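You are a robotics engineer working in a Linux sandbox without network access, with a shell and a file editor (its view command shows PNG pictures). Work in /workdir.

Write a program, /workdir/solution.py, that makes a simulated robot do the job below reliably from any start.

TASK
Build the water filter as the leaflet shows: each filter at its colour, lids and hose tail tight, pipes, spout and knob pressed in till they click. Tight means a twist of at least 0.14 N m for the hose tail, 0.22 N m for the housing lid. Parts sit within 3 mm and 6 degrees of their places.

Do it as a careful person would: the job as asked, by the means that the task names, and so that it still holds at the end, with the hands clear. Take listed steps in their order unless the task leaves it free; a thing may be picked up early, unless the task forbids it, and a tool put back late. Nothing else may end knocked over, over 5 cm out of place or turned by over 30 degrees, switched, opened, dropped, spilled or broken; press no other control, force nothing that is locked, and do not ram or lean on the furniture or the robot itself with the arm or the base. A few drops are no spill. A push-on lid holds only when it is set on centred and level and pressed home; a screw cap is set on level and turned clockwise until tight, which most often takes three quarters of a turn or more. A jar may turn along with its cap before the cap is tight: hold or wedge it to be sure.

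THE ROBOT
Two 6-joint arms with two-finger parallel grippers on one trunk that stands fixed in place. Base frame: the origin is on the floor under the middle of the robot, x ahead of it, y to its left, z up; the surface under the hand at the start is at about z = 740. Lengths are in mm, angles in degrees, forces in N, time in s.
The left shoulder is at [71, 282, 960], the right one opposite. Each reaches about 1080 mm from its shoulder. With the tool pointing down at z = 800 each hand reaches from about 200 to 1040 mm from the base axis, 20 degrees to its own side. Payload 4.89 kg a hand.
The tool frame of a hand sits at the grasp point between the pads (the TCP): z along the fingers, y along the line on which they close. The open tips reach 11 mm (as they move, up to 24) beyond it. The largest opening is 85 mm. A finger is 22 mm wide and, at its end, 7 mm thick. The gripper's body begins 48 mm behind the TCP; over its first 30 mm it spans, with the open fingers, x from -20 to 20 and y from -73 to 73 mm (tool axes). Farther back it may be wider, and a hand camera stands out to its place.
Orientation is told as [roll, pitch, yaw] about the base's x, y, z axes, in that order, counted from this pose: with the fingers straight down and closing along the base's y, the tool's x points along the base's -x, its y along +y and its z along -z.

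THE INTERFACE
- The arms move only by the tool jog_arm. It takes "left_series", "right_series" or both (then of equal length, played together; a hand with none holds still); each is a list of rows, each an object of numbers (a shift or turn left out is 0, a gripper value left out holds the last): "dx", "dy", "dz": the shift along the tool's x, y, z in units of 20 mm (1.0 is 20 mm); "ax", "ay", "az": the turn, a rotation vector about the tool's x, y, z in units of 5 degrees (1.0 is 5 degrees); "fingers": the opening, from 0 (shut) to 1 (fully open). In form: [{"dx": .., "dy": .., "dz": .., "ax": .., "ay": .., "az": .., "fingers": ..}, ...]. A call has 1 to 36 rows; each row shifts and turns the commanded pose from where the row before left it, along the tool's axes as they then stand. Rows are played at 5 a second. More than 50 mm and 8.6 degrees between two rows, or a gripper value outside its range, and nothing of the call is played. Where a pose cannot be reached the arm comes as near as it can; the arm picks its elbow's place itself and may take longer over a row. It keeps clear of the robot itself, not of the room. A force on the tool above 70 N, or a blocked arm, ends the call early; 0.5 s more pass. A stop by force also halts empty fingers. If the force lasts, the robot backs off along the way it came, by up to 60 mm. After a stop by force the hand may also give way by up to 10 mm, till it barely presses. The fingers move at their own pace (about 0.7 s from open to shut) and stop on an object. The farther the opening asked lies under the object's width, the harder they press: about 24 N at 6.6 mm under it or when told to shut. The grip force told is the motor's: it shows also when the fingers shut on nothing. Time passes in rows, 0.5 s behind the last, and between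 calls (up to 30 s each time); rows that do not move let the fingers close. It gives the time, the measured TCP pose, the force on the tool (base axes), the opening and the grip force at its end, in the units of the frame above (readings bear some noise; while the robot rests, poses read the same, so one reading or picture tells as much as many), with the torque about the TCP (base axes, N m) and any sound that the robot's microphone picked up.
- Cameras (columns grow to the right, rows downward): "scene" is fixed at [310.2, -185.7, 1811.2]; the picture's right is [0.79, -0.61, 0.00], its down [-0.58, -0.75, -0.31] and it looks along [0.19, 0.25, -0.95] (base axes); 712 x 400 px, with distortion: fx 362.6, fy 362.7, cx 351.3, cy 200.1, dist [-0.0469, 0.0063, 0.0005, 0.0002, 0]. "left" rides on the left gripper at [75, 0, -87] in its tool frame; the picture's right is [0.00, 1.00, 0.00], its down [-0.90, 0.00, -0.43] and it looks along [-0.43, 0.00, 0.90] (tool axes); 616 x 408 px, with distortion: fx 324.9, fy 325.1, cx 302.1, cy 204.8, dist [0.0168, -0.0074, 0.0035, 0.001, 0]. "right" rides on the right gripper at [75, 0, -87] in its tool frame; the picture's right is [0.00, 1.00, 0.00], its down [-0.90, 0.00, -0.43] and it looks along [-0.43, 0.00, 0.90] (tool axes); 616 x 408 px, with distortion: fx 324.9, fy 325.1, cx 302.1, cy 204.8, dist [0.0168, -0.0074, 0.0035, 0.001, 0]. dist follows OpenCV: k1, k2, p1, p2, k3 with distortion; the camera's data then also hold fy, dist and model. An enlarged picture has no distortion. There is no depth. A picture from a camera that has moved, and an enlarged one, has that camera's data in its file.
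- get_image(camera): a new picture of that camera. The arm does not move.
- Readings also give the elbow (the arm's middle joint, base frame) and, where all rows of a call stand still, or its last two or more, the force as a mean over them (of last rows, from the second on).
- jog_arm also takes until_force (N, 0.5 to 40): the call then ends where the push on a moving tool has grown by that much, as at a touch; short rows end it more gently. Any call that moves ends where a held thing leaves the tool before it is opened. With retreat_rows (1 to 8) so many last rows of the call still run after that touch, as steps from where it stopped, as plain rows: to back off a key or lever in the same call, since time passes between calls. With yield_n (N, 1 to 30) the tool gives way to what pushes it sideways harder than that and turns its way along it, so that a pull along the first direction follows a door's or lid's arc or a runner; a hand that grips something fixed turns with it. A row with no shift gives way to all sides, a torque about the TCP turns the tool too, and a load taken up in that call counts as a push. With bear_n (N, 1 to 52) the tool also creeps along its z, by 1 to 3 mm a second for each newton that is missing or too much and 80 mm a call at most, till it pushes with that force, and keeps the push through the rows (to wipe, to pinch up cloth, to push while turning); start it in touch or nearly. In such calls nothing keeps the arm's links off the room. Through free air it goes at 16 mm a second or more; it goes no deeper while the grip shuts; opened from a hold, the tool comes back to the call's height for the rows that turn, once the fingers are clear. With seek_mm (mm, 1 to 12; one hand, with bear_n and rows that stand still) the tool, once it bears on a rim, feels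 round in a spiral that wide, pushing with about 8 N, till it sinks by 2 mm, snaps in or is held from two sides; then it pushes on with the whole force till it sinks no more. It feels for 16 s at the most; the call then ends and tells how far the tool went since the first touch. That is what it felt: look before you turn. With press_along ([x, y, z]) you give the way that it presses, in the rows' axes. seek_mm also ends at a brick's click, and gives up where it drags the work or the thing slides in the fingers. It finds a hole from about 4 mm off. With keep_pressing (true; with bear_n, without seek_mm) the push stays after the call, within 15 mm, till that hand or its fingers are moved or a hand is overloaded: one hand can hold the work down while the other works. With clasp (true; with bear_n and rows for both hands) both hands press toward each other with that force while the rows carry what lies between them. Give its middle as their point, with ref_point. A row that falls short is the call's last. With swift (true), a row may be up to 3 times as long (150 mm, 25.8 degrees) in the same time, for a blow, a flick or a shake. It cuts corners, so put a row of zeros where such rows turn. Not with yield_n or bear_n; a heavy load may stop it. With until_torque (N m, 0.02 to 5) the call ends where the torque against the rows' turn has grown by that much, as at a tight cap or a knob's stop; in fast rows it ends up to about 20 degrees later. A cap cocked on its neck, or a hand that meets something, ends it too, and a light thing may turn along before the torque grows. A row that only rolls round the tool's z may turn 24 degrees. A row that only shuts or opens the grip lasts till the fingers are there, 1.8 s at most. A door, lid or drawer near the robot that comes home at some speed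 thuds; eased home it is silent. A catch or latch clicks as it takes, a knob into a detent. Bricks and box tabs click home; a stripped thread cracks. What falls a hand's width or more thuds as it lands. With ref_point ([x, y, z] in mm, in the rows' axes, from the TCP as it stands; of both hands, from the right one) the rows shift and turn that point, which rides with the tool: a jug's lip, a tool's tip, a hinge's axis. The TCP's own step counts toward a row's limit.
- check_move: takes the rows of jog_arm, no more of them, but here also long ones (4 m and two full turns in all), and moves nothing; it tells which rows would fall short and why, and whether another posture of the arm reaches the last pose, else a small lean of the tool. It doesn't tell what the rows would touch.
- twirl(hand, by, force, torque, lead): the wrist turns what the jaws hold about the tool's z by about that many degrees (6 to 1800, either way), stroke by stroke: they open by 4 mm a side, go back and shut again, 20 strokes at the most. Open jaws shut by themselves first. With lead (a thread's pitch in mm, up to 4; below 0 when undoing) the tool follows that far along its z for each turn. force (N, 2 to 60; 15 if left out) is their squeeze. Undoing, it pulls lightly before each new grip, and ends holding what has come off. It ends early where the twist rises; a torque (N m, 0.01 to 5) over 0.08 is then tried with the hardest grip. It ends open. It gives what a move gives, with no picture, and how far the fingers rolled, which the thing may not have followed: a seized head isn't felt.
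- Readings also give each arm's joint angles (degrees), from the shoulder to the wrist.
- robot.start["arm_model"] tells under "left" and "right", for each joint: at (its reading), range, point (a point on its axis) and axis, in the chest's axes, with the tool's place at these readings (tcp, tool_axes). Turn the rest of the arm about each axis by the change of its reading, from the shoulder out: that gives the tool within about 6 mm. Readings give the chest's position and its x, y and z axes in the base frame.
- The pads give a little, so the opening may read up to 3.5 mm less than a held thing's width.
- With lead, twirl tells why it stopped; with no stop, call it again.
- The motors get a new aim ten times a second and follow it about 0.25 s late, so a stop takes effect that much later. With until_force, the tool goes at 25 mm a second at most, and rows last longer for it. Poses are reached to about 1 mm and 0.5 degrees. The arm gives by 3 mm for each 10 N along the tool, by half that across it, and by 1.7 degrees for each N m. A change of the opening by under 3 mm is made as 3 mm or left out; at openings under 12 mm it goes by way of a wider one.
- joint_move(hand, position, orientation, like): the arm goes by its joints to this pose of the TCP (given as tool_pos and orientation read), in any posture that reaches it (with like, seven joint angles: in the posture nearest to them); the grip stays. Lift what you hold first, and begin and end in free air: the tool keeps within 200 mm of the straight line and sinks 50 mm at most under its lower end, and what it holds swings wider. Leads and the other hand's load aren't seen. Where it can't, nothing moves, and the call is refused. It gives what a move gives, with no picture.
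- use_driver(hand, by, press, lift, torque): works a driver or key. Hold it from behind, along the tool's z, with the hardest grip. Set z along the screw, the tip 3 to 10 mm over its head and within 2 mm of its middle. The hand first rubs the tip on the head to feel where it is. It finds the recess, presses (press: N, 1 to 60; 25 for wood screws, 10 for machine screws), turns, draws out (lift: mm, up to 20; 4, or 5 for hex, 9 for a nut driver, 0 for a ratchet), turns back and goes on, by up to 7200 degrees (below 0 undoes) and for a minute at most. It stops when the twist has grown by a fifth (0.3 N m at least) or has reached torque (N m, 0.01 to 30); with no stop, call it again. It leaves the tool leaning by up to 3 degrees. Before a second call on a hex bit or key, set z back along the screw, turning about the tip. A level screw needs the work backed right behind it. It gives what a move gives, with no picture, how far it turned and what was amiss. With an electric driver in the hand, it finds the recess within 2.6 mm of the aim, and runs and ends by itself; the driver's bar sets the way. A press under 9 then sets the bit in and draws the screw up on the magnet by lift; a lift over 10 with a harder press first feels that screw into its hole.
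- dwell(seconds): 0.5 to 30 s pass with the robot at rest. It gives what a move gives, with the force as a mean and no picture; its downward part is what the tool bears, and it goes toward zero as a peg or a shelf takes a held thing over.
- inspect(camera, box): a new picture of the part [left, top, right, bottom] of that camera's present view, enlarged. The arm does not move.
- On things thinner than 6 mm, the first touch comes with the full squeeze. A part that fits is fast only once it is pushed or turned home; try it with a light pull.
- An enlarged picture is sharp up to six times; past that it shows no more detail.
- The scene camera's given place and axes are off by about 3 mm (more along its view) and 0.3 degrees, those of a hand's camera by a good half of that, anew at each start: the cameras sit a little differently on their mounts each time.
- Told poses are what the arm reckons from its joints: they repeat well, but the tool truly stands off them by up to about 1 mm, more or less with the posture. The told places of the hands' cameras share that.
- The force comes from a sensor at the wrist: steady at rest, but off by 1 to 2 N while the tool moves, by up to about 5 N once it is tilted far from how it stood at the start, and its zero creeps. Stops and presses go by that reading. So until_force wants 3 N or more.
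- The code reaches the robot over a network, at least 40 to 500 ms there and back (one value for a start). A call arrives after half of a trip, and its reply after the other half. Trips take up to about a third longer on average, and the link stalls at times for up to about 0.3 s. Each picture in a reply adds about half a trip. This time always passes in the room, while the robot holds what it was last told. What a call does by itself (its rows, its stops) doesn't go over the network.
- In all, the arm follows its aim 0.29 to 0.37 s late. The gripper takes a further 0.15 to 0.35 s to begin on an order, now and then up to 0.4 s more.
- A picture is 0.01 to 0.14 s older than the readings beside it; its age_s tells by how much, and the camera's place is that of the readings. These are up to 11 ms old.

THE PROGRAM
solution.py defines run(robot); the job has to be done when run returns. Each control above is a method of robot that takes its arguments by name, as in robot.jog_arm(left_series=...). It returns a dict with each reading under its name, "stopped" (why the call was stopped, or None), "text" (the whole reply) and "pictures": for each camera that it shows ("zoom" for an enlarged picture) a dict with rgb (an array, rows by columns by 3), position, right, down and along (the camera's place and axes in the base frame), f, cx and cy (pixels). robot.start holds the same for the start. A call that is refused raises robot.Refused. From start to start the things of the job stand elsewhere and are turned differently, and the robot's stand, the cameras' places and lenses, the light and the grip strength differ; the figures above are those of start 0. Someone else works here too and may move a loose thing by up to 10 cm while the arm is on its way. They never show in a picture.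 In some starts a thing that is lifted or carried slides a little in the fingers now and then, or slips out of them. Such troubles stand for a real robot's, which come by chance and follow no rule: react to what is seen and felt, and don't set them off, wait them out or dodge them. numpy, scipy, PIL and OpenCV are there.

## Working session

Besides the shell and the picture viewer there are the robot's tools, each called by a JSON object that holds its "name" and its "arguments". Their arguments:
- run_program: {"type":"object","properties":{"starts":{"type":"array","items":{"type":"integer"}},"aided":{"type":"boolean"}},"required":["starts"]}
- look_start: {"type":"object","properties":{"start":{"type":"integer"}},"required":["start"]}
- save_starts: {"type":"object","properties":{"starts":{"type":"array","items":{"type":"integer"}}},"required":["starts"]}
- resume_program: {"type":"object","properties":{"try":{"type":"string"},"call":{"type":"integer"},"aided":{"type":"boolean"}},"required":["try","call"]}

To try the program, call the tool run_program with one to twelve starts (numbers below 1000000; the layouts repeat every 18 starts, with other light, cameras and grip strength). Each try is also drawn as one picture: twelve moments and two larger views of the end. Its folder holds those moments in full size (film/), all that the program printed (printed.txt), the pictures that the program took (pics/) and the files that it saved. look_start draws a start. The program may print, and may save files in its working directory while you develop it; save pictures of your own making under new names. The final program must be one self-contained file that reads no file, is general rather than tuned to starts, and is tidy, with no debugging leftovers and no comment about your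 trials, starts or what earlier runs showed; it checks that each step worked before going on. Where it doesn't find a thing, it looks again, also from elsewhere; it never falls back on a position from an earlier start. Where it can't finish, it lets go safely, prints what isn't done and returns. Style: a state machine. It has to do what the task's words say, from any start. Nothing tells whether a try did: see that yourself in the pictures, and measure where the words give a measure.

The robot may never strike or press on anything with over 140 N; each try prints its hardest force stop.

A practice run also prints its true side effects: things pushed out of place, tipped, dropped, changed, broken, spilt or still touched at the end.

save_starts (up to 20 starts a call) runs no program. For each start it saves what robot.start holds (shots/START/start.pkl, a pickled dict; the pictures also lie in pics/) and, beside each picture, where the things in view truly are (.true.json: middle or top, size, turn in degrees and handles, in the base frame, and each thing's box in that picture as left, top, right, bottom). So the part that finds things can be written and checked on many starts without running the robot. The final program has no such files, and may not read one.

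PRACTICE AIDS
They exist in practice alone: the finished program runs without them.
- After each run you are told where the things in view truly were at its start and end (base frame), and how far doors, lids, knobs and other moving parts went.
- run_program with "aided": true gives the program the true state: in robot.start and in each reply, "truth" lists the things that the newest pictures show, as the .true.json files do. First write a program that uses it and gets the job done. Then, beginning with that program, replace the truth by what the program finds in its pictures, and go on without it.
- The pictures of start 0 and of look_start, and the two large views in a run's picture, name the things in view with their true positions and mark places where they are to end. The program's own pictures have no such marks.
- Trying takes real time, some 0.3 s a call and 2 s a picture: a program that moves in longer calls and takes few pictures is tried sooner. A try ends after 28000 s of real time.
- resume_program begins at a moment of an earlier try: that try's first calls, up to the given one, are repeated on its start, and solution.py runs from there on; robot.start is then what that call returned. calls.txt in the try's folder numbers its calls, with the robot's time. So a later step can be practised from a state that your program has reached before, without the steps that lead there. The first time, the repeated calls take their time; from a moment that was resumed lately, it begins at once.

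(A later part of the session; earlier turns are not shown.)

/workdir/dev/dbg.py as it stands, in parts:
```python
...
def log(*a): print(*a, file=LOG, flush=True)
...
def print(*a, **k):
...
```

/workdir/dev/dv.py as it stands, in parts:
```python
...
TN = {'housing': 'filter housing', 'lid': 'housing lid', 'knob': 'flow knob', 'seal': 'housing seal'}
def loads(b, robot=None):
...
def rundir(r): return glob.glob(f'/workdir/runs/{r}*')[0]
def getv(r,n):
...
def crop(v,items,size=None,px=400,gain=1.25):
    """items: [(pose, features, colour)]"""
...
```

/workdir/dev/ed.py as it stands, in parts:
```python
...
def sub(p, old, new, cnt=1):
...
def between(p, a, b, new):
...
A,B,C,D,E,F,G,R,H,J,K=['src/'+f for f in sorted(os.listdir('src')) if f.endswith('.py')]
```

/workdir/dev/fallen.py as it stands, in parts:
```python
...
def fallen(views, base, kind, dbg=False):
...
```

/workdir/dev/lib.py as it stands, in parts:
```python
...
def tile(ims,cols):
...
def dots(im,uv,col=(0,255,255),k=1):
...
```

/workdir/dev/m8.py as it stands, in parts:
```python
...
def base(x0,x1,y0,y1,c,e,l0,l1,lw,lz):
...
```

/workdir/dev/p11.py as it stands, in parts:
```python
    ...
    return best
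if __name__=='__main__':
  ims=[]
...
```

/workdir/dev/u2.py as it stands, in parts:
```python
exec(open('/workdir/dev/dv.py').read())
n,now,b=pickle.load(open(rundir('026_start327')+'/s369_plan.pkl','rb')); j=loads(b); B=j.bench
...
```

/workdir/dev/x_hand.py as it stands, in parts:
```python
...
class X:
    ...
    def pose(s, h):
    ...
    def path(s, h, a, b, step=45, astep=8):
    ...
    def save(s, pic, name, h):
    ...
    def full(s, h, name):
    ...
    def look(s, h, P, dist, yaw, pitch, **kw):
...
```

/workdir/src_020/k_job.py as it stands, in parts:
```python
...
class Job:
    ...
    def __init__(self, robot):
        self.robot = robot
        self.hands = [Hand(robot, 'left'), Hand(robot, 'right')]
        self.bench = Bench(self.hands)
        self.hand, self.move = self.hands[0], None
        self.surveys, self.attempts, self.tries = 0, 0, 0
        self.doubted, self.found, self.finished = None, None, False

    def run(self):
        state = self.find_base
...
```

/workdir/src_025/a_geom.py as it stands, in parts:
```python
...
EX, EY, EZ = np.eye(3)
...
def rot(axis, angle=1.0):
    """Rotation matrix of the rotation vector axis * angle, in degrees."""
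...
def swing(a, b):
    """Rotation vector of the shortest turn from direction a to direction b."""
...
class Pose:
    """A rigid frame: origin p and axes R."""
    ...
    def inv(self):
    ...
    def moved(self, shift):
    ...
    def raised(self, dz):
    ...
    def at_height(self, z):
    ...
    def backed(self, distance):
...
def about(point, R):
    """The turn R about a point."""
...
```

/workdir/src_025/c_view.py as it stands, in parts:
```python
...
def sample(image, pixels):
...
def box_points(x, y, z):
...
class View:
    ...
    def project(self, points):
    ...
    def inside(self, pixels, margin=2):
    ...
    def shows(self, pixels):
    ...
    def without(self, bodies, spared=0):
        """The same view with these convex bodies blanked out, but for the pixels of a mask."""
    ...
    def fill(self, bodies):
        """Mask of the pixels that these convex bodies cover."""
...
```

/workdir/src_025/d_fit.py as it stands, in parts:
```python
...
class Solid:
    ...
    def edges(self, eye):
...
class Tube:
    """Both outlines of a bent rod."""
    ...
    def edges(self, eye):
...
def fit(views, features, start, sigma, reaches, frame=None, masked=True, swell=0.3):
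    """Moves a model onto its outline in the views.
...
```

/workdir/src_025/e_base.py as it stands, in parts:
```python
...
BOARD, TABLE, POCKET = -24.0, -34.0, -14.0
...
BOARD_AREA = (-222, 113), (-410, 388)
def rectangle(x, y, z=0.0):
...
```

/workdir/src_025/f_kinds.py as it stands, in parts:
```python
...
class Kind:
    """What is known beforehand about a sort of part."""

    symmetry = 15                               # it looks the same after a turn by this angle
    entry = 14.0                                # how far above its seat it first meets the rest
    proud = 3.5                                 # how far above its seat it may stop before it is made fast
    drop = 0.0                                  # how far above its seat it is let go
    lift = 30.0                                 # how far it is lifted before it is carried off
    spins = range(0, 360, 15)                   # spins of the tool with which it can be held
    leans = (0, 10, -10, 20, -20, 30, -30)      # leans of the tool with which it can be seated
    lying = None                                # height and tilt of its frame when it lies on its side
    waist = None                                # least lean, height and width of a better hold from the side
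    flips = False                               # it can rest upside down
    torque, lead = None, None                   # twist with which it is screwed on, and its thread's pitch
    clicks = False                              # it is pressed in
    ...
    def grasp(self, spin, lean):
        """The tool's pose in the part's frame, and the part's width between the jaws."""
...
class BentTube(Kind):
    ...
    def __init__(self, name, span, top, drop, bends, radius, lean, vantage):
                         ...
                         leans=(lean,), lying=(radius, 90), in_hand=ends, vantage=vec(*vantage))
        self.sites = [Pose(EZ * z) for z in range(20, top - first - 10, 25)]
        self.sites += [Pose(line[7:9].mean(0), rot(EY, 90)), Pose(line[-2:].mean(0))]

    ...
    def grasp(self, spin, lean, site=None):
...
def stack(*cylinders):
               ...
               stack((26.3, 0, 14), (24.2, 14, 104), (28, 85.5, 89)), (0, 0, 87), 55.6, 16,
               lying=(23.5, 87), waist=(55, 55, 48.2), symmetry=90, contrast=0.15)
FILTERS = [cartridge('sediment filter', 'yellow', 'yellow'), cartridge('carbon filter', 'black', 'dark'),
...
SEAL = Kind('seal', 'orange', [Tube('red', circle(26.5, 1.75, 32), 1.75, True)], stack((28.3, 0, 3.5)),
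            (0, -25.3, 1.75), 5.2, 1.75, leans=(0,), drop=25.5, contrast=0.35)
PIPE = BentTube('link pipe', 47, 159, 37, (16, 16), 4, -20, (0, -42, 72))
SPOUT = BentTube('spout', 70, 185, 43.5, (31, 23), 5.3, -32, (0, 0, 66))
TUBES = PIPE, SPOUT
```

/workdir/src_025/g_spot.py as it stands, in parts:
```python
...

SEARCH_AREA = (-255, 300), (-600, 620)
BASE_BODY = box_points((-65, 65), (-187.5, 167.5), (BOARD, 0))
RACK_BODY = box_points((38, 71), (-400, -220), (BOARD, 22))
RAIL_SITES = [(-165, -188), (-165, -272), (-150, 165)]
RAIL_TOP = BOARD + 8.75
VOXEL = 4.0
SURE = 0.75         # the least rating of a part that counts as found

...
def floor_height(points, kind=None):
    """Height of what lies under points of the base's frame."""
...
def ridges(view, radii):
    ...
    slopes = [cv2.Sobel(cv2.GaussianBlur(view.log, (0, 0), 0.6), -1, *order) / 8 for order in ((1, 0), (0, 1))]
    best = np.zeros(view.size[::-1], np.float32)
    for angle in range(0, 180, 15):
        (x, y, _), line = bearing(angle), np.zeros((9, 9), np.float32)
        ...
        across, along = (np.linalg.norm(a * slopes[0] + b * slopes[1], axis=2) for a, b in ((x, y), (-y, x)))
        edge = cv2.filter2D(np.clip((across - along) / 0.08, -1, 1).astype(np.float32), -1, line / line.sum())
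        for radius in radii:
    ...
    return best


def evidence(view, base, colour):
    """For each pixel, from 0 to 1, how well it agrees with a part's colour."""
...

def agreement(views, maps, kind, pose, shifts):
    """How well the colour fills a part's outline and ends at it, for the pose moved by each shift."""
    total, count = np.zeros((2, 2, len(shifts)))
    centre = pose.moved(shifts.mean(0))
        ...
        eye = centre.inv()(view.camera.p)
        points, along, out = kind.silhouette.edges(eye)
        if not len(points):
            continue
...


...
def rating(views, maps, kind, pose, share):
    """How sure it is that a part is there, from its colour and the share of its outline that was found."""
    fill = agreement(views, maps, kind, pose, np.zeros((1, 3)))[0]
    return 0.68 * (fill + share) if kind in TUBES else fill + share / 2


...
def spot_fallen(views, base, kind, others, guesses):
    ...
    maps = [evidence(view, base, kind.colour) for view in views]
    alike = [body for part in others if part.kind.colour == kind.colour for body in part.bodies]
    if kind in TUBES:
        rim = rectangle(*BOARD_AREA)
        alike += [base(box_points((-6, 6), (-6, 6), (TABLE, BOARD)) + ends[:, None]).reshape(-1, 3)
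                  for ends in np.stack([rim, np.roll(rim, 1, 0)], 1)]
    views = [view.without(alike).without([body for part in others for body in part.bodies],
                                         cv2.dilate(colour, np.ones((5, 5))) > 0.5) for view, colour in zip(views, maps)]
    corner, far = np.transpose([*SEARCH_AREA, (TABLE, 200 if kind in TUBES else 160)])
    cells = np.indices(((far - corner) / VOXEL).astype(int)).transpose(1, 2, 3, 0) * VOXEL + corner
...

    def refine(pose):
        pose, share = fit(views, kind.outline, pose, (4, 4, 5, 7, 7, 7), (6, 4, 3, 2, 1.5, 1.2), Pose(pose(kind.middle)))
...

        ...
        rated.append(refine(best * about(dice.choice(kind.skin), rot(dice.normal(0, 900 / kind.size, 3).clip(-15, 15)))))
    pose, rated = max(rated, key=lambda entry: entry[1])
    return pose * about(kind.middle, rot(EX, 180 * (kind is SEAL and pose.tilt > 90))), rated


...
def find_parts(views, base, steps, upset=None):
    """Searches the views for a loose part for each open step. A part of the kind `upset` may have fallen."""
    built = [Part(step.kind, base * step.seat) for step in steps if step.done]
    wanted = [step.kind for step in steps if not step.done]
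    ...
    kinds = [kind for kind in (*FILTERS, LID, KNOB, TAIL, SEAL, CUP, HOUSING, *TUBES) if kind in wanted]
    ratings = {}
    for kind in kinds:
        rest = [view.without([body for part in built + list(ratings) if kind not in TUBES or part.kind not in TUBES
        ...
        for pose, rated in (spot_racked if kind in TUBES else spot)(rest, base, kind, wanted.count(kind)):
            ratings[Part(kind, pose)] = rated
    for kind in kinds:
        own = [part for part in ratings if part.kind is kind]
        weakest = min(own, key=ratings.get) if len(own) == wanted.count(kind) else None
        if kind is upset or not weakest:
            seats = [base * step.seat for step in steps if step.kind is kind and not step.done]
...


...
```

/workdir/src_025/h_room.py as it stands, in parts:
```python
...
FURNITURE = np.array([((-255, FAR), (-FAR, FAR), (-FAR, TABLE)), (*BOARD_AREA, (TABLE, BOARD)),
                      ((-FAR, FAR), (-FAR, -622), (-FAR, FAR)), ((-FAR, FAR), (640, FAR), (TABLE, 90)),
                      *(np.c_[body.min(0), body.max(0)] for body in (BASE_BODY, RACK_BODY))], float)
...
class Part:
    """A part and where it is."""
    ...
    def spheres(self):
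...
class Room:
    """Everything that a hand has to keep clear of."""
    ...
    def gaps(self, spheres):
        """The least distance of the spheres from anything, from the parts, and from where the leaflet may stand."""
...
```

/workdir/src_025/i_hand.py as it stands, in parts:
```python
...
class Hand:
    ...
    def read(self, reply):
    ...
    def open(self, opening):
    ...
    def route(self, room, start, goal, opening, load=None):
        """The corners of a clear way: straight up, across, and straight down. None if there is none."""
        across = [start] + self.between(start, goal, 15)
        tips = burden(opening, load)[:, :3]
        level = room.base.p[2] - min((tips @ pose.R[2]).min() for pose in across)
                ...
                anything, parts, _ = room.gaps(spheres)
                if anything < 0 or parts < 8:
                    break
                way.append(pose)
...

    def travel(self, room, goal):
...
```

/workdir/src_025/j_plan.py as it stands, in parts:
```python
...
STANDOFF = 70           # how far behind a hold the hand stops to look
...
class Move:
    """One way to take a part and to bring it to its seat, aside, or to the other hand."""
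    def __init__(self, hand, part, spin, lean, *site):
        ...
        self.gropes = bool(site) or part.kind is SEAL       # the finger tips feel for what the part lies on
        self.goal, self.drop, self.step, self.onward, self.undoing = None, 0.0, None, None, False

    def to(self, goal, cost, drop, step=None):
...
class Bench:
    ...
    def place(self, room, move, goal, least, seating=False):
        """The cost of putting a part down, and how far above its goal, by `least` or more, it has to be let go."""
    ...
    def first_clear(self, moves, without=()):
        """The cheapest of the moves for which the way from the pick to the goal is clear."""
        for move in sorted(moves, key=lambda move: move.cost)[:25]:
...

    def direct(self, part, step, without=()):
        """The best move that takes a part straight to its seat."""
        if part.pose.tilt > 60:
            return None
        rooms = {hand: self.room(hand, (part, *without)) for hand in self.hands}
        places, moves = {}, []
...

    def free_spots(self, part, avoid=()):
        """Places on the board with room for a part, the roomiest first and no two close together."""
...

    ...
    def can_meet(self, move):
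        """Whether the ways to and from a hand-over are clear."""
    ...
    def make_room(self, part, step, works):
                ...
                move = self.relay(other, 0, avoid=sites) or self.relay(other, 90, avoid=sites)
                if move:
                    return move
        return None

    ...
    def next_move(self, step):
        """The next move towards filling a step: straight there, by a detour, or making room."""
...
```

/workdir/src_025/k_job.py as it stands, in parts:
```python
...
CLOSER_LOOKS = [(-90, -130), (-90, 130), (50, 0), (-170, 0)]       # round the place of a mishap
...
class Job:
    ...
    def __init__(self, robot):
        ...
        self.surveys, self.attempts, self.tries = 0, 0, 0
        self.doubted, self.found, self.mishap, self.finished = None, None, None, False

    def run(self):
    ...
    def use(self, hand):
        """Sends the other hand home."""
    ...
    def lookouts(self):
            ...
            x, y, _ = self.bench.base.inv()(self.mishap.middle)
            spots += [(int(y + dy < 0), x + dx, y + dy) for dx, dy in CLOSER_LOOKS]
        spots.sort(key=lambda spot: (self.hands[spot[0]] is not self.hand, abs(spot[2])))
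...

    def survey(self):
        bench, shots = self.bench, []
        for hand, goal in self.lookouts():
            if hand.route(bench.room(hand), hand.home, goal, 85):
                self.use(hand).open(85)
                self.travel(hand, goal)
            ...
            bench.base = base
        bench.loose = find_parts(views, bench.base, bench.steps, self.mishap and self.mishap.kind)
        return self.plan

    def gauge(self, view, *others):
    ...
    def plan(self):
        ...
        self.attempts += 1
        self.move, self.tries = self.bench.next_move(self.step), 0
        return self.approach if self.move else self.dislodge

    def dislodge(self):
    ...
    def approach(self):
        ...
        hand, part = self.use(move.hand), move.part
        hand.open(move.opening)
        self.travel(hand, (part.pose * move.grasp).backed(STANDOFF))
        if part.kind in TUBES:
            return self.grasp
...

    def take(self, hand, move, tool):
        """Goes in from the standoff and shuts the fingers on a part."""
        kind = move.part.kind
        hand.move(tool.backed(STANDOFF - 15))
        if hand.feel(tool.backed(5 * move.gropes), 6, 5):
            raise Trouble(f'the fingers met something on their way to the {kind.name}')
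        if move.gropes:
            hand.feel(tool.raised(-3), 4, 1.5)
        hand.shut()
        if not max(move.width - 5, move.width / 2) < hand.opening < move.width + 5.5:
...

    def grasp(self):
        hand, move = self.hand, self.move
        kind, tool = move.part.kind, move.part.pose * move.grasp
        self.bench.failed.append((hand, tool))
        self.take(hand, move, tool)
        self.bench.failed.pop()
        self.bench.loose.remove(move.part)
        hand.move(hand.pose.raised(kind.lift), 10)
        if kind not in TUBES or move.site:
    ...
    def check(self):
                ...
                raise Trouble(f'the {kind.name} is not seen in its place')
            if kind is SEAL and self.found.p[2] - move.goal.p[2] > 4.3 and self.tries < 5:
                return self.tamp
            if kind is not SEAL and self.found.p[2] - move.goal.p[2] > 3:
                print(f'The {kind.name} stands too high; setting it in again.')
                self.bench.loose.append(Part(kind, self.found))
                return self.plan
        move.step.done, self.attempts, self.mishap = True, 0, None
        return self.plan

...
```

```bash
cd /workdir; cat dev/ed.py; cat > dev/e4.py <<'E'
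exec(open('/workdir/dev/ed.py').read())
# route: goal must be reachable, a tight start is tolerated
sub(H,'''        across = [start] + self.between(start, goal, 15)
''','''        if self.spheres(goal, opening) is None:
            return None
        across = [start] + self.between(start, goal, 15)
''')
sub(H,'''                if anything < 0 or parts < 8:
''','''                if anything < (0 if len(way) > 1 else -6) or parts < 8:
''')
# kinds
sub(F,'''    drop = 0.0 ''','''    slack = 3.0                                 # how far above its seat it may seem to be in the end
    drop = 0.0 ''')
sub(F,"symmetry=90, contrast=0.15)","symmetry=90, contrast=0.15, slack=8.0)")
sub(F,"drop=25.5, contrast=0.35)","drop=25.5, contrast=0.35, slack=4.3)")
# planner
sub(J,'''        self.goal, self.drop, self.step, self.onward, self.undoing = None, 0.0, None, None, False
''','''        self.goal, self.drop, self.step, self.onward = None, 0.0, None, None
        self.undoing, self.landed = False, False
''')
between(J,'''        """The cheapest of the moves for which''','''    def direct(''','''        """The cheapest of the moves for which the ways to the part and from there to the goal are clear."""
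        for move in sorted(moves, key=lambda move: move.cost)[:25]:
            hand, part = move.hand, move.part
            room, load = self.room(hand, (part, *without)), Part(part.kind, move.grasp.inv())
            start = part.pose.raised(part.kind.lift) * move.grasp
            if (hand.route(room, start, move.lookout * move.grasp, move.width, load)
                    and hand.route(room, hand.home, (part.pose * move.grasp).backed(STANDOFF), move.opening)
                    and (not move.onward or self.can_meet(move))):
                return move
        return None

''')
sub(J,'''        if part.pose.tilt > 60:
            return None
        rooms =''','''        others = [rod for other in self.loose if other not in (part, *without) for rod in other.rods]
        if part.pose.tilt > 60 or Room(self.base, others).gaps(Part(part.kind, self.seat(step)).spheres)[1] < -6:
            return None
        rooms =''')
sub(J,'''    def free_spots(self''','''    def landing(self, part):
        """For a part that has come to rest in an open seat of its kind, the move that would have put it there."""
        kind, moves = part.kind, []
        for step in self.steps:
            seat = self.seat(step)
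            x, y, z = part.pose.p - seat.p
            if step.kind is kind and not step.done and part.pose.tilt < 25 and math.hypot(x, y) < 6 and z < 16:
                part.pose = seat.raised(z)
                for hand, spin in itertools.product(self.hands, kind.spins):
                    move = Move(hand, part, spin, 0)
                    move.landed, place = True, self.place(self.room(hand, (part,)), move, seat, kind.drop, True)
                    if place:
                        moves.append(move.to(seat, *place, step))
        return min(moves, key=lambda move: move.cost, default=None)

    def free_spots(self''')
# job
sub(K,'''        self.move, self.tries = self.bench.next_move(self.step), 0
        return self.approach if self.move else self.dislodge
''','''        kind, self.tries = self.step.kind, 0
        for part in self.bench.loose:
            if part.kind is kind and (kind.torque or not kind.clicks and part.pose is not self.found):
                self.move = self.bench.landing(part)
                if self.move:
                    return self.approach if kind.torque else self.inspect
        self.move = self.bench.next_move(self.step)
        return self.approach if self.move else self.dislodge

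    def inspect(self):
        """Goes to look at a part that fell into its seat."""
        move = self.move
        self.use(move.hand).open(move.opening)
        self.travel(move.hand, (move.goal.raised(move.drop) * move.grasp).backed(STANDOFF))
        self.bench.loose.remove(move.part)
        return self.check
''')
sub(K,'''        hand.open(move.opening)
        self.travel(hand, (part.pose * move.grasp).backed(STANDOFF))
''','''        bench.failed.append((hand, part.pose * move.grasp))
        hand.open(move.opening)
        self.travel(hand, (part.pose * move.grasp).backed(STANDOFF))
''')
sub(K,'''        kind, tool = move.part.kind, move.part.pose * move.grasp
        self.bench.failed.append((hand, tool))
        self.take(hand, move, tool)
        self.bench.failed.pop()
        self.bench.loose.remove(move.part)
''','''        kind = move.part.kind
        self.take(hand, move, move.part.pose * move.grasp)
        self.bench.failed.pop()
        self.bench.loose.remove(move.part)
        if move.landed:
            return self.lower
''')
sub(K,'''            if kind is SEAL and self.found.p[2] - move.goal.p[2] > 4.3 and self.tries < 5:
                return self.tamp
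            if kind is not SEAL and self.found.p[2] - move.goal.p[2] > 3:
''','''            high = self.found.p[2] - move.goal.p[2] > kind.slack
            if high and kind is SEAL and self.tries < 5:
                return self.tamp
            if high and kind is not SEAL:
''')
sub(K,'''        bench.loose = find_parts(views, bench.base, bench.steps, self.mishap and self.mishap.kind)
        return self.plan
''','''        bench.loose, suspects = find_parts(views, bench.base, bench.steps, self.mishap and self.mishap.kind)
        for part in suspects:
            if all(np.linalg.norm(part.middle - other.middle) > 100 for other in self.examined):
                self.mishap = part
                return self.survey
        return self.plan
''')
sub(K,'''        bench, shots = self.bench, []
''','''        bench, shots = self.bench, []
        if self.mishap:
            self.examined.append(self.mishap)
''')
sub(K,'''        self.doubted, self.found, self.mishap, self.finished = None, None, None, False
''','''        self.doubted, self.found, self.finished = None, None, False
        self.mishap, self.examined = None, []       # where a part went astray, and such places looked at closely
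''')
sub(K,'''        move.step.done, self.attempts, self.mishap = True, 0, None
''','''        move.step.done, self.attempts, self.mishap, self.examined = True, 0, None, []
''')
sub(K,'''        if move:
            self.mishap = Part(''','''        if move:
            self.examined, self.mishap = [], Part(''')
# finding
sub(G,'''    """Searches the views for a loose part for each open step. A part of the kind `upset` may have fallen."""
''','''    """Searches the views for a loose part for each open step; one of the kind `upset` may have fallen.

    Gives the parts found, and the guesses at fallen parts that deserve a closer look."""
''')
sub(G,"    ratings = {}\n","    ratings, suspects = {}, []\n")
sub(G,'''                ratings[Part(kind, pose)] = rated
    return list(ratings)
''','''                ratings[Part(kind, pose)] = rated
            if not weakest and 0.55 < rated < 1:
                suspects.append(Part(kind, pose))
    return list(ratings), suspects
''')
between(G,'''    alike = [body for part in others''','''    corner, far =''','''    rims = (rectangle(*BOARD_AREA), (TABLE, BOARD)), (BASE_BODY[[0, 2, 6, 4]] * (1, 1, 0), (BOARD, 0))
    ledges = [base(box_points((-6, 6), (-6, 6), heights) + ends[:, None]).reshape(-1, 3)
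              for rim, heights in rims * (kind in TUBES) for ends in np.stack([rim, np.roll(rim, 1, 0)], 1)]

    def without_others(view, colour):
        """Blanks out the other parts: wholly if they have the colour sought, else but for what lies over them."""
        view, spared = view.without(ledges), cv2.dilate(colour, np.ones((5, 5))) > 0.5
        for part in others:
            alike = part.kind.colour == kind.colour or cv2.mean(colour, view.fill(part.bodies))[0] > 0.6
            view = view.without(part.bodies, 0 if alike else spared)
        return view

    views = [without_others(view, colour) for view, colour in zip(views, maps)]
''')
E
python3 dev/e4.py; cat dev/lib.py | head -20 | cut -c1-160
cat > dev/u3.py <<'E'
exec(open('/workdir/dev/dv.py').read())
# re-run the finder on the pictures of the survey that began at call n
def survey_views(run,n):
    d=rundir(run); ns=sorted(int(os.path.basename(f)[1:4]) for f in glob.glob(d+'/s*.pkl'))
    end=min(k for k in ns if k>n); vs=[getv(None,f) for f in sorted(glob.glob(d+'/v*.pkl')) if n<int(f[-7:-4])<=end]
    f=glob.glob(f'{d}/s{end:03d}_*.pkl')[0]; return vs, loads(pickle.load(open(f,'rb'))[2])
_f=spot_fallen
def spot_fallen(views,base,kind,*a):
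    p,r=_f(views,base,kind,*a); tt=[np.round(p(kind.middle)-t['centre']) for v in views for t in v.truth or [] if t['name']==TN.get(kind.name,kind.name)]
    print('  ',kind.name,round(r,2),base.inv()(p(kind.middle)).round(),round(p.tilt),min(tt,key=np.linalg.norm) if tt else ''); return p,r
if __name__=='__main__':
  for a in sys.argv[1:]:
    run,_,pick=a.partition(':'); d=rundir(run); ns=sorted(int(os.path.basename(f)[1:4]) for f in glob.glob(d+'/s*_survey.pkl'))[1:]
    for n in eval(f'ns[{pick.replace("-",":")}]' if '-' in pick else 'ns'):
        vs,j=survey_views(run,n)
        if len(vs)<3: continue
        print(run,n,len(vs)); j0=vs[0].job
        find_parts(vs,j.bench.base,j.bench.steps,j0.mishap and j0.mishap.kind)
E
python3 dev/u3.py 026_start331:0-7 > /tmp/a.txt & python3 dev/u3.py 026_start325:3-10 >/tmp/b.txt; wait; paste -s /tmp/a.txt /tmp/b.txt | sed 's/\t026/\n026/g'
```

```text
import os; os.chdir('/workdir')
def sub(p, old, new, cnt=1):
    s=open(p).read(); assert s.count(old)>=1, (p, old); open(p,'w').write(s.replace(old,new) if cnt==0 else s.replace(old,new,cnt))
def between(p, a, b, new):
    s=open(p).read(); i=s.index(a); j=s.index(b,i); open(p,'w').write(s[:i]+new+s[j:])
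A,B,C,D,E,F,G,R,H,J,K=['src/'+f for f in sorted(os.listdir('src')) if f.endswith('.py')]
import pickle,glob,sys,os,json
for f in sorted(glob.glob('/workdir/src/*.py')): exec(compile(open(f).read(),f,'exec'))
np.set_printoptions(suppress=True,linewidth=200)
def load(p): return pickle.load(open(p if p.endswith('.pkl') else p+'.pkl','rb'))
def save(img,name='v'): cv2.imwrite(f'/workdir/dev/{name}.png', np.clip(img,0,255).astype(np.uint8)[:,:,::-1] if img.ndim==3 else np.clip(img,0,255).astype(np.u
def tile(ims,cols):
    h=max(i.shape[0] for i in ims); w=max(i.shape[1] for i in ims)
    W=np.zeros((h*((len(ims)+cols-1)//cols),w*cols,3),np.float32)
    for k,i in enumerate(ims):
        if i.ndim==2: i=np.dstack([i]*3)
        W[(k//cols)*h:(k//cols)*h+i.shape[0],(k%cols)*w:(k%cols)*w+i.shape[1]]=i
    return W
def ortho(v,z,x0,x1,y0,y1,res):
    X,Y=np.meshgrid(np.arange(x1,x0,-res),np.arange(y1,y0,-res),indexing='ij')
    uv=v.project(np.dstack([X,Y,np.full_like(X,z)]))
    return sample(v.rgb,uv)*v.inside(uv)[...,None]
def dots(im,uv,col=(0,255,255),k=1):
    for u in (uv+.5)*k-.5:
        if 0<=u[0]<im.shape[1]-1 and 0<=u[1]<im.shape[0]-1: im[int(round(u[1])),int(round(u[0]))]=col
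def overlay(v,pose,features,im=None,col=(0,255,255),k=1):
026_start331 110 11	   housing 0.88 [-1.  1. 47.] 2 [-1. -0. 10.]
026_start331 140 11	   housing 0.91 [-1. -0. 49.] 1 [-1. -1. 12.]
026_start331 205 11	   housing 0.91 [ 1.  0. 38.] 3 [ 1. -1.  0.]
026_start331 263 11	   housing 0.91 [-3. -1. 51.] 1 [-2. -2. 13.]
026_start331 327 11	   housing 1.06 [-23.  -0.  29.] 61 [-0. -1.  2.]
026_start331 365 11	   housing 0.99 [-26.   5.  26.] 75 [-0. -1.  1.]
026_start331 572 10	   lid 0.99 [ -70. -352.   -8.] 48 [-5. -2. -1.]
026_start325 471 10	   spout 0.77 [ -71. -556.  -17.] 94 
026_start325 502 8	   spout 0.77 [ -73. -568.  -28.] 91 
026_start325 520 9	   spout 0.65 [ -65. -561.  -31.] 89 
026_start325 539 8	   spout 0.66 [ -68. -562.  -27.] 89 
026_start325 556 9	   spout 0.69 [ -73. -568.  -30.] 90 
026_start325 575 8	   spout 0.65 [ -67. -561.  -32.] 92 
026_start325 592 8	   spout 0.73 [ -73. -567.  -27.] 90 
```

```bash
cd /workdir; python3 dev/l.py 026_start331 572 596 | grep "base\|APPR" | cut -c1-200; cat > dev/u4.py <<'E'
import sys; src=open('/workdir/dev/u3.py').read().split("if __name__")[0]; exec(src)
vs,j=survey_views('026_start325',471)
L,S=find_parts(vs,j.bench.base,j.bench.steps,SPOUT); p=L[0]
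ims=[]
for v in vs:
    u=v.project(p.middle)
    if v.inside(u,-20): ims.append(tag(crop(v,[(p.pose,p.kind.outline,CY)],size=260,px=300),np.round(j.bench.base.inv()(v.tool.p)[:2])))
save(tile(ims[-6:],3))
E
python3 dev/u4.py
```

```text
    base [630.3,18.5,774.8] -0.63 [(lid,-161,-409,3),(lid,-65,-350,0),(link,31,-240,1),(link,30,-332,1),(link,31,-286,1),(spou,19,-380,1)]
[595] APPROACH lid right spin 345 lean 0 cost 1.3 drop 0.0 seat from [465.1,-388.7,769.0] to [630.3,18.5,854.1]
   spout 0.77 [ -71. -556.  -17.] 94 
```

View /workdir/dev/v.png

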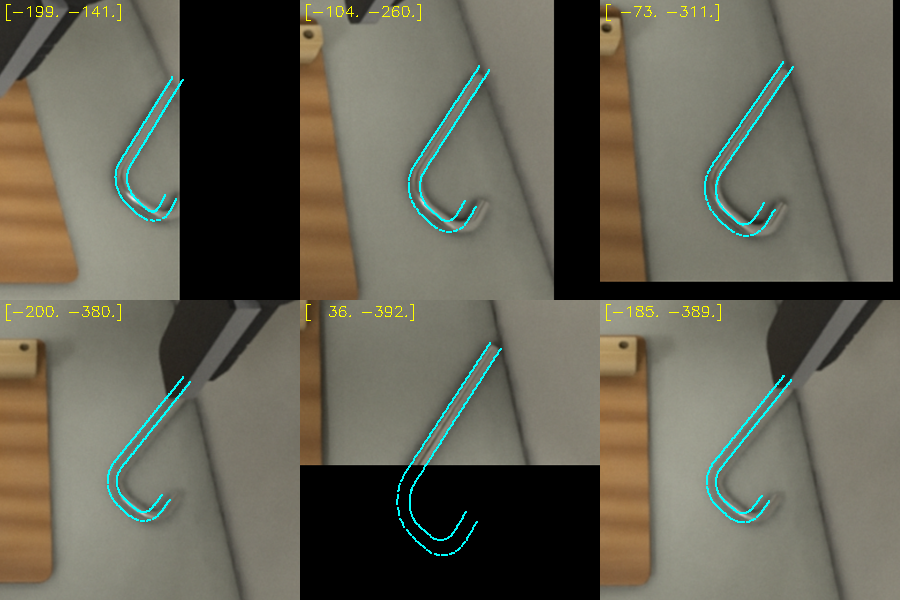

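```bash
cd /workdir; cat > dev/e5.py <<'E'
exec(open('/workdir/dev/ed.py').read())
sub(G,"SEARCH_AREA = (-255, 300), (-600, 620)","SEARCH_AREA = (-255, 300), (-628, 628)")
sub(K,"x + dx, y + dy) for dx, dy in CLOSER_LOOKS]","x + dx, np.clip(y + dy, -490, 540)) for dx, dy in CLOSER_LOOKS]")
between(G,'''    def refine(pose):''','''    pose, rated = max(rated''','''    def refine(pose, give=1.0):
        sigma = 4, 4, 5 * give, 7 * give, 7 * give, 7
        pose, share = fit(views, kind.outline, pose, sigma, (6, 4, 3, 2, 1.5, 1.2), Pose(pose(kind.middle)))
        return pose, rating(views, maps, kind, pose, share) + 0.04 * (give < 1)

    rated, dice = [refine(pose) for pose in poses + guesses], np.random.default_rng(0)
    for turn in range(28 if kind in TUBES else 20):
        best = max(rated, key=lambda entry: entry[1])[0]
        if turn < 20:
            nudge = rot(dice.normal(0, 900 / kind.size, 3).clip(-15, 15))
            rated.append(refine(best * about(dice.choice(kind.skin), nudge)))
        else:
            rated.append(refine(laid_flat(base, kind, best).moved(dice.normal(0, 6, 3) * (1, 1, 0)), 0.1))
''')
sub(G,'''def spot_fallen(''','''def laid_flat(base, kind, pose):
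    """The nearest pose in which a bent tube lies flat on what is under its middle."""
    middle, normal = pose(kind.middle), pose.R[:, 1]
    pose = about(middle, rot(swing(normal, EZ * math.copysign(1, normal[2])))) * pose
    return pose.at_height(base.p[2] + floor_height(base.inv()(middle)) + kind.lying[0])


def spot_fallen(''')
E
python3 dev/e5.py; python3 dev/u3.py 026_start325:3-6 > /tmp/a.txt & python3 dev/u3.py 026_start325:6-10 026_start333:3-6 026_start341:0-6 >/tmp/b.txt; wait; paste -s /tmp/a.txt /tmp/b.txt | sed 's/\t026/\n026/g'; grep -h "fallen \(spout\|link\)" runs/026_start3{33,41}/log.txt
```

```text
026_start325 471 10	   spout 1.07 [-144. -596.    0.] 90 
026_start325 502 8	   spout 1.01 [ -87. -597.   -2.] 88 
026_start325 520 9	   spout 0.93 [-157. -597.   -4.] 90 
026_start325 539 8	   spout 1.04 [-140. -601.   -9.] 89 
026_start325 556 9	   spout 0.93 [-137. -597.   -5.] 88 
026_start325 575 8	   spout 0.99 [-151. -597.   -4.] 89 
026_start325 592 8	   spout 0.75 [ -73. -558.  -28.] 90 
026_start333 504 11	   spout 0.81 [ -66. -139.    2.] 103 
026_start333 548 11	   spout 1.02 [-166.  -39.  -18.] 90 
026_start341 344 11	   link pipe 0.93 [ -14. -604.  -15.] 91 [ -38. -605.  -82.]
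026_start341 394 11	   spout 1.07 [ -29. -175.  -18.] 90 
    fallen link pipe 1.24 [-15.5, -241.4, 7.3] tilt 109 err [-39.7, -241.7, -60.7] tilt 109.3/0
    fallen spout 0.79 [-66.0, -139.3, 2.3] tilt 103 
    fallen spout 0.96 [-166.3, -38.6, -18.2] tilt 90 
    fallen link pipe 0.82 [155.3, -38.6, -2.8] tilt 89 err [130.7, -39.6, -70.1] tilt 89.0/0
    fallen spout 1.04 [-29.2, -175.4, -17.7] tilt 90 
```

```bash
cd /workdir; cat > dev/e6.py <<'E'
exec(open('/workdir/dev/ed.py').read())
sub(G,'''def agreement(views, maps, kind, pose, shifts):
    """How well the colour fills a part's outline and ends at it, for the pose moved by each shift."""
''','''def agreement(views, maps, kind, pose, shifts=np.zeros((1, 3)), outline=None):
    """How well the colour fills a part's outline and ends at it, for the pose moved by each shift."""
''')
sub(G,"points, along, out = kind.silhouette.edges(eye)\n        if not len","points, along, out = (outline or kind.silhouette).edges(eye)\n        if not len")
sub(G,'''    fill = agreement(views, maps, kind, pose, np.zeros((1, 3)))[0]
    return 0.68 * (fill + share) if kind in TUBES else fill + share / 2
''','''    fill = agreement(views, maps, kind, pose)[0]
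    if kind not in TUBES:
        return fill + share / 2
    return 0.68 * ((fill + min(fill, agreement(views, maps, kind, pose, outline=kind.hook)[0])) / 2 + share)
''')
sub(F,'''        self.sites = [Pose(EZ * z)''','''        self.hook = Tube(None, line[4:], radius)
        self.sites = [Pose(EZ * z)''')
between(G,'''    rims = (rectangle(*BOARD_AREA)''','''    def without_others''','''    ledges = [base(box_points((-6, 6), (-6, 6), heights) + ends[:, None]).reshape(-1, 3)
              for rim, heights in LEDGES * (kind in TUBES) for ends in np.stack([rim, np.roll(rim, 1, 0)], 1)]

''')
sub(G,'''VOXEL = 4.0
''','''LEDGES = [(rectangle(*BOARD_AREA), (TABLE, BOARD)), (rectangle((-65, 65), (-187.5, 167.5)), (BOARD, 0)),
          (np.array([(-300, -626, 0), (350, -626, 0)]), (TABLE, TABLE + 4))]       # lines that look like tubes
VOXEL = 4.0
''')
E
python3 dev/e6.py; sed -i 's/print(.  .,kind.name,round(r,2),/mm=[evidence(v,base,kind.colour) for v in views]; print("  ",kind.name,round(r,2),kind in TUBES and (agreement(views,mm,kind,p).round(2),agreement(views,mm,kind,p,outline=kind.hook).round(2)),/' dev/u3.py
python3 dev/u3.py 026_start325:3-9 026_start324:2-6 > /tmp/a.txt & python3 dev/u3.py 026_start333:2-6 026_start341:0-6 026_start329:3-6 026_start334:4-9 026_start340:2-5 025_start306:2-4 >/tmp/b.txt; wait; paste -s /tmp/a.txt /tmp/b.txt | sed 's/\t02/\n02/g; s/array//g'
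```

```text
026_start325 471 10	   spout 0.99 (([0.56]), ([0.55])) [-131. -599.   -0.] 90 
026_start325 502 8	   spout 0.8 (([0.29]), ([0.29])) [ -73. -568.  -28.] 90 
026_start325 520 9	   spout 0.84 (([0.57]), ([0.25])) [-117. -598.   -4.] 91 
026_start325 539 8	   spout 1.04 (([0.72]), ([0.45])) [-114. -603.   -4.] 91 
026_start325 556 9	   spout 0.86 (([0.65]), ([0.36])) [-119. -597.   -3.] 90 
026_start325 575 8	   spout 1.01 (([0.64]), ([0.42])) [-135. -601.   -3.] 89 
026_start324 393 11	   link pipe 1.07 (([0.66]), ([0.74])) [ -32. -185.   -1.] 90 [ -57. -185.  -69.]
026_start333 438 11	   link pipe 1.25 (([0.85]), ([0.84])) [ -15. -241.    7.] 109 [ -40. -242.  -61.]
026_start333 504 11	   spout 0.81 (([0.59]), ([0.71])) [ -68. -140.    7.] 106 
026_start333 548 11	   spout 0.92 (([0.61]), ([0.34])) [-166.  -39.  -18.] 90 
026_start341 344 11	   link pipe 0.88 (([0.61]), ([0.27])) [-111. -604.  -15.] 91 [-135. -605.  -82.]
026_start341 394 11	   spout 1.06 (([0.78]), ([0.78])) [ -29. -175.  -18.] 90 
026_start329 455 11	   link pipe 1.29 (([0.87]), ([0.88])) [ -31. -199.  -19.] 90 [ -56. -199.  -87.]
026_start334 474 11	   link pipe 0.69 (([0.45]), ([0.19])) [ 138. -142.   -5.] 90 [ 197. -110.    3.]
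026_start340 443 11	   link pipe 0.87 (([0.52]), ([0.28])) [ -56. -603.  -12.] 90 [ -87. -314.  -74.]
025_start306 432 10	   spout 0.95 (([0.76]), ([0.77])) [   9. -344.   19.] 115 
```

```bash
cd /workdir; grep -h "fallen \(spout\|link\)" runs/026_start3{34,40}/log.txt; cat > dev/u4.py <<'E'
import sys; src=open('/workdir/dev/u3.py').read().split("if __name__")[0]; exec(src)
ims=[]
for run,n,kind in (('026_start325',539,SPOUT),('026_start340',443,PIPE)):
    vs,j=survey_views(run,n); base=j.bench.base
    L,S=find_parts(vs,base,j.bench.steps,kind); p=(S or L)[-1]
    k=0
    for v in sorted(vs,key=lambda v:base.inv()(v.tool.p)[1]):
        if k<2:
            im=v.rgb.copy()*1.2; k+=1
            dots(im,v.project(p.pose(p.kind.silhouette.edges(p.pose.inv()(v.camera.p))[0])))
            dots(im,v.project(base(np.linspace((-300,-626,TABLE),(350,-626,TABLE),90))),(255,0,0))
            ims.append(np.ascontiguousarray(im[::-1,::-1][:,250:]))
save(tile(ims,4)[::1])
E
python3 dev/u4.py
```

```text
    fallen link pipe 0.92 [-57.0, -32.8, -7.3] tilt 90 err [1.8, -1.2, 1.0] tilt 90.3/90
    fallen link pipe 0.77 [-62.6, 13.8, 3.8] tilt 90 err [-85.5, -71.6, -64.5] tilt 90.3/0
   spout 1.04 (array([0.72]), array([0.45])) [-114. -603.   -4.] 91 
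   link pipe 0.87 (array([0.52]), array([0.28])) [ -56. -603.  -12.] 90 [ -87. -314.  -74.]
```

View /workdir/dev/v.png

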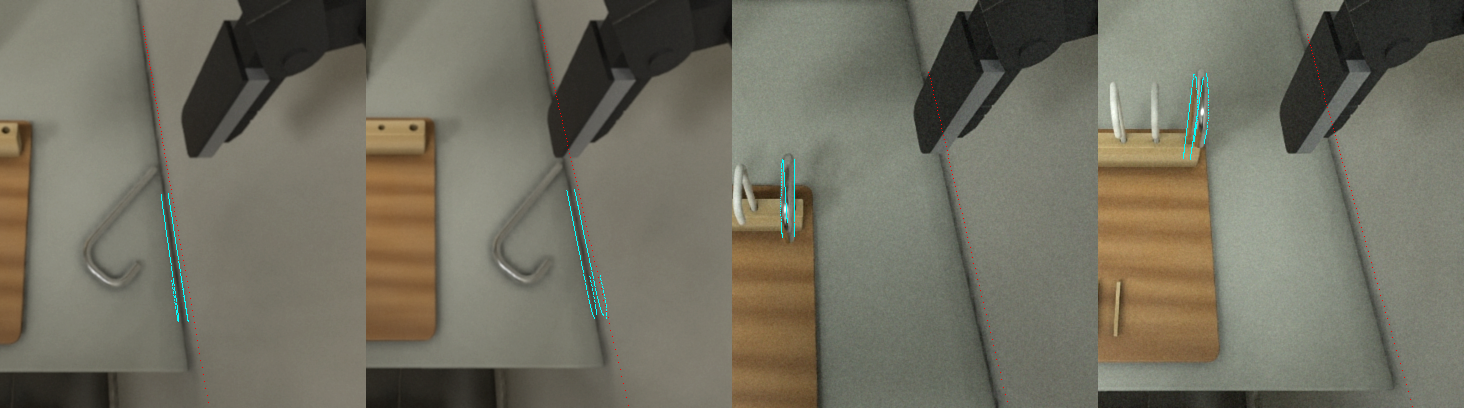

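```bash
cd /workdir; cat > dev/u5.py <<'E'
exec(open('/workdir/dev/dv.py').read())
for d in sorted(glob.glob('/workdir/runs/026*'))[::2]:
    vs=[getv(None,f) for f in sorted(glob.glob(d+'/v0[012]*.pkl'))]; base=vs[-1].job.bench.base
    v=min(vs,key=lambda v:base.inv()(v.tool.p)[1]); out=[]
    for x in (-220,-150,-80,0,80):
        ys=np.arange(-660,-570,1.); P=base(np.stack([np.c_[np.full(90,x+k),ys,np.full(90,TABLE)] for k in range(-10,11,2)])); u=v.project(P)
        g=sample(v.log[...,1],u).mean(0); out.append(int(ys[np.argmin(g)]) if v.shows(u).all() else None)
    print(d[-3:],base.p.round(),out)
E
python3 dev/u5.py
cat > dev/e7.py <<'E'
exec(open('/workdir/dev/ed.py').read())
between(G,"LEDGES = [","VOXEL =","")
between(G,'''    ledges = [base(box''','''    def without_others''','''    rim = rectangle(*BOARD_AREA)
    ledges = [box_points((-6, 6), (-6, 6), (TABLE, BOARD)) + ends[:, None] for ends in np.stack([rim, np.roll(rim, 1, 0)], 1)]
    ledges = [base(ledge.reshape(-1, 3)) for ledge in ledges + [WALL_FOOT]] if kind in TUBES else []

''')
sub(G,"RAIL_SITES =","WALL_FOOT = box_points((-300, 350), (-640, -598), (TABLE,))\nRAIL_SITES =")
E
python3 dev/e7.py
python3 dev/u3.py 026_start325:3-9 026_start324:2-6 > /tmp/a.txt & python3 dev/u3.py 026_start333:3-6 026_start341:0-6 026_start334:4-9 026_start340:2-5 >/tmp/b.txt; wait; paste -s /tmp/a.txt /tmp/b.txt | sed 's/\t02/\n02/g; s/array//g'
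```

```text
324 [630.  20. 774.] [-611, -610, -610, -609, None]
326 [831.  20. 773.] [-611, -612, -612, -612, None]
329 [581.  19. 773.] [-613, -613, -614, -613, None]
333 [730.  20. 774.] [-614, -614, -614, -614, None]
336 [730.  20. 775.] [-613, -612, -612, -610, None]
340 [631. -30. 774.] [-616, -616, -616, -616, None]
026_start325 471 10	   spout 0.74 (([0.34]), ([0.3])) [ -70. -568.  -28.] 90 
026_start325 502 8	   spout 0.79 (([0.29]), ([0.29])) [ -73. -568.  -28.] 91 
026_start325 520 9	   spout 0.72 (([0.5]), ([0.42])) [-76. -44.  13.] 91 
026_start325 539 8	   spout 0.57 (([0.38]), ([0.32])) [-25. -95. -17.] 88 
026_start325 556 9	   spout 0.73 (([0.25]), ([0.25])) [ -73. -568.  -29.] 90 
026_start325 575 8	   spout 0.69 (([0.5]), ([0.39])) [-77. -42.  15.] 90 
026_start324 393 11	   link pipe 1.05 (([0.66]), ([0.74])) [ -32. -185.   -1.] 90 [ -57. -185.  -69.]
026_start333 504 11	   spout 0.79 (([0.6]), ([0.72])) [ -66. -139.    2.] 103 
026_start333 548 11	   spout 0.91 (([0.62]), ([0.33])) [-166.  -39.  -18.] 90 
026_start341 344 11	   link pipe 0.62 (([0.33]), ([0.23])) [-71. -42.  22.] 90 [-96. -43. -45.]
026_start341 394 11	   spout 1.04 (([0.78]), ([0.78])) [ -29. -175.  -18.] 90 
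026_start334 474 11	   link pipe 0.92 (([0.56]), ([0.85])) [-57. -33.  -7.] 90 [ 2. -1.  1.]
026_start340 443 11	   link pipe 0.69 (([0.43]), ([0.3])) [-63. -75.   4.] 90 [ -86. -160.  -65.]
```

```bash
cd /workdir; sed -i 's/((-FAR, FAR), (-FAR, -622), (-FAR, FAR))/((-FAR, FAR), (-FAR, -611), (-FAR, FAR))/' src/h_room.py; sed -i 's/SEARCH_AREA = (-255, 300), (-628, 628)/SEARCH_AREA = (-255, 300), (-616, 628)/' src/g_spot.py; cat > dev/u4.py <<'E'
import sys; src=open('/workdir/dev/u3.py').read().split("if __name__")[0]; exec(src)
ims=[]
for run,n,pt in (('026_start340',443,(-62,14,4)),('026_start341',344,(155,-38,-3)),('026_start325',520,(-73,-568,-28))):
    vs,j=survey_views(run,n); base=j.bench.base; P=base(pt)
    vs=sorted((v for v in vs if v.inside(v.project(P),30)),key=lambda v:np.linalg.norm(v.camera.p-P))
    for v in (vs[0],vs[len(vs)//2]):
        u=v.project(P); M=np.array([[1,0,110-u[0]],[0,1,110-u[1]]])*1.3
        ims+= [cv2.warpAffine(v.rgb*1.2,M,(286,286))[::-1,::-1],cv2.warpAffine(evidence(v,base,'rod')*255,M,(286,286))[::-1,::-1]]
save(tile(ims,4))
E
python3 dev/u4.py
```

```text
(no output)
```

View /workdir/dev/v.png

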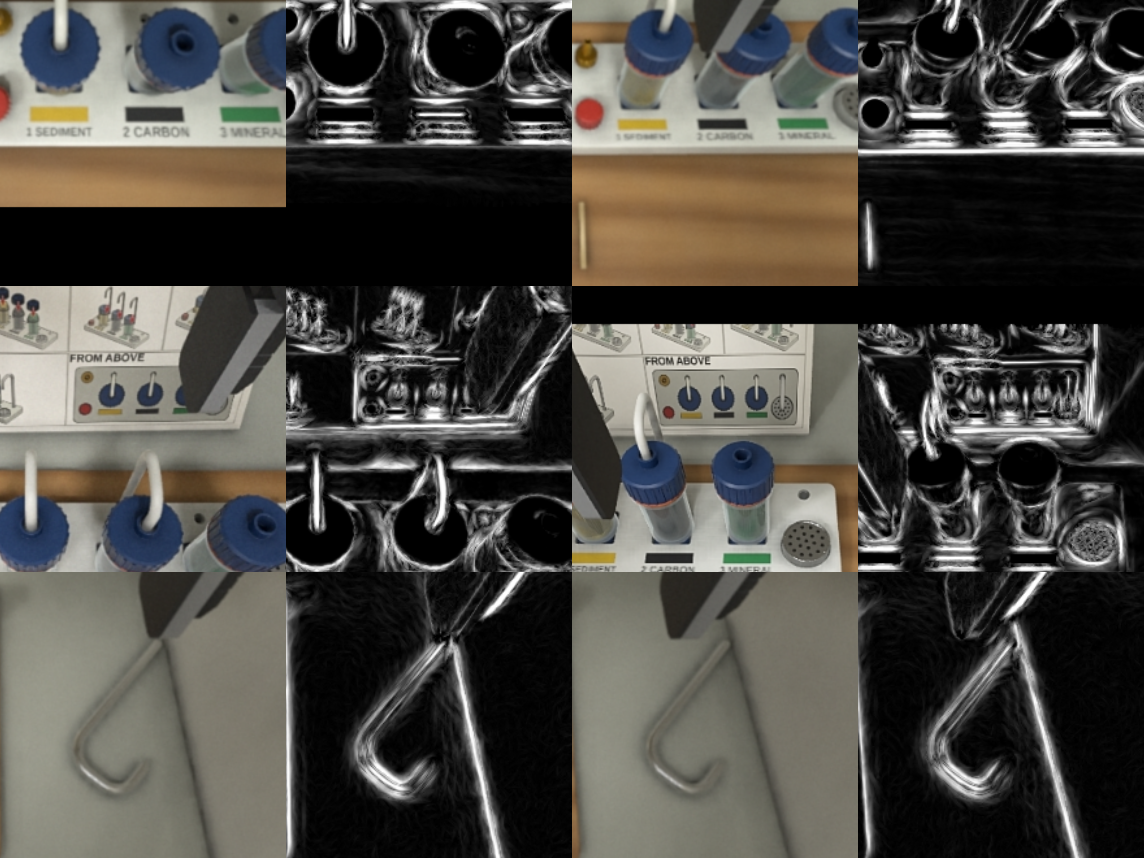

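```bash
cd /workdir; cat > dev/u6.py <<'E'
import sys; exec(open('/workdir/dev/u3.py').read().split("_f=spot_fallen")[0])
exec(sys.argv[2] if len(sys.argv)>2 else '')
C=[('025_start306',432,(9,-344,19)),('026_start324',393,(-32,-185,-1)),*[('026_start325',n,(-73,-568,-28)) for n in (471,502,520,539,556,575)],('026_start329',455,(-31,-199,-19)),
('026_start333',438,(-15,-241,7)),('026_start333',504,(-66,-139,2)),('026_start333',548,(-166,-39,-18)),('026_start334',474,(-57,-33,-7)),('026_start341',394,(-29,-175,-18)),('026_start340',443,None),('026_start341',344,None)]
_f=spot_fallen
def spot_fallen(views,base,kind,*a):
    p,r=_f(views,base,kind,*a); m=base.inv()(p(kind.middle))
    print(f'{run[-3:]}:{n}={r:.2f}'+('' if pt and np.linalg.norm(m-pt)<8 else f'X{m.round().astype(int).tolist()}'),end='  ',flush=True); return p,r
for run,n,pt in C[int(sys.argv[1])::2]:
    vs,j=survey_views(run,n); j0=vs[0].job
    find_parts(vs,j.bench.base,j.bench.steps,j0.mishap and j0.mishap.kind)
print()
E
cat > dev/e8.py <<'E'
exec(open('/workdir/dev/ed.py').read())
sub(G,'''    best = np.zeros(view.size[::-1], np.float32)
''','''    strong = np.clip(RK * cv2.GaussianBlur(np.linalg.norm(np.dstack(slopes), axis=2), (0, 0), 12), 0.02, RM)
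    best = np.zeros(view.size[::-1], np.float32)
''')
sub(G,"(across - along) / 0.08","(across - along) / strong")
sub(G,"VOXEL = 4.0\n","VOXEL = 4.0\nRK, RM = 1.3, 0.1\n")
E
python3 dev/e8.py; for s in "RK,RM=1.3,0.1" "RK,RM=0.9,0.14"; do echo $s; python3 dev/u6.py 0 "$s" > /tmp/a.txt & python3 dev/u6.py 1 "$s" > /tmp/b.txt; wait; cat /tmp/a.txt /tmp/b.txt; done
```

```text
RK,RM=1.3,0.1
306:432=0.94  325:471=0.73  325:520=0.69X[-66, -561, -28]  325:556=0.73  329:455=1.28  333:504=0.82  334:474=0.93  340:443=0.79X[-228, -57, -35]  
324:393=1.05  325:502=0.79  325:539=0.69X[-65, -566, -28]  325:575=0.69X[-72, -557, -28]  333:438=1.24  333:548=0.90  341:394=1.02  341:344=0.64X[-51, -80, 4]  
RK,RM=0.9,0.14
306:432=0.94  325:471=0.74X[-71, -556, -17]  325:520=0.77X[-229, -164, 6]  325:556=0.70  329:455=1.27  333:504=0.81  334:474=0.88X[-229, -135, 4]  340:443=0.87X[-228, -57, -39]  
324:393=0.81X[-227, -91, -3]  325:502=0.55X[-225, -158, 16]  325:539=0.70X[-65, -566, -28]  325:575=0.70X[-72, -557, -28]  333:438=1.24  333:548=0.90  341:394=1.02  341:344=0.92X[-226, -85, -20]  
```

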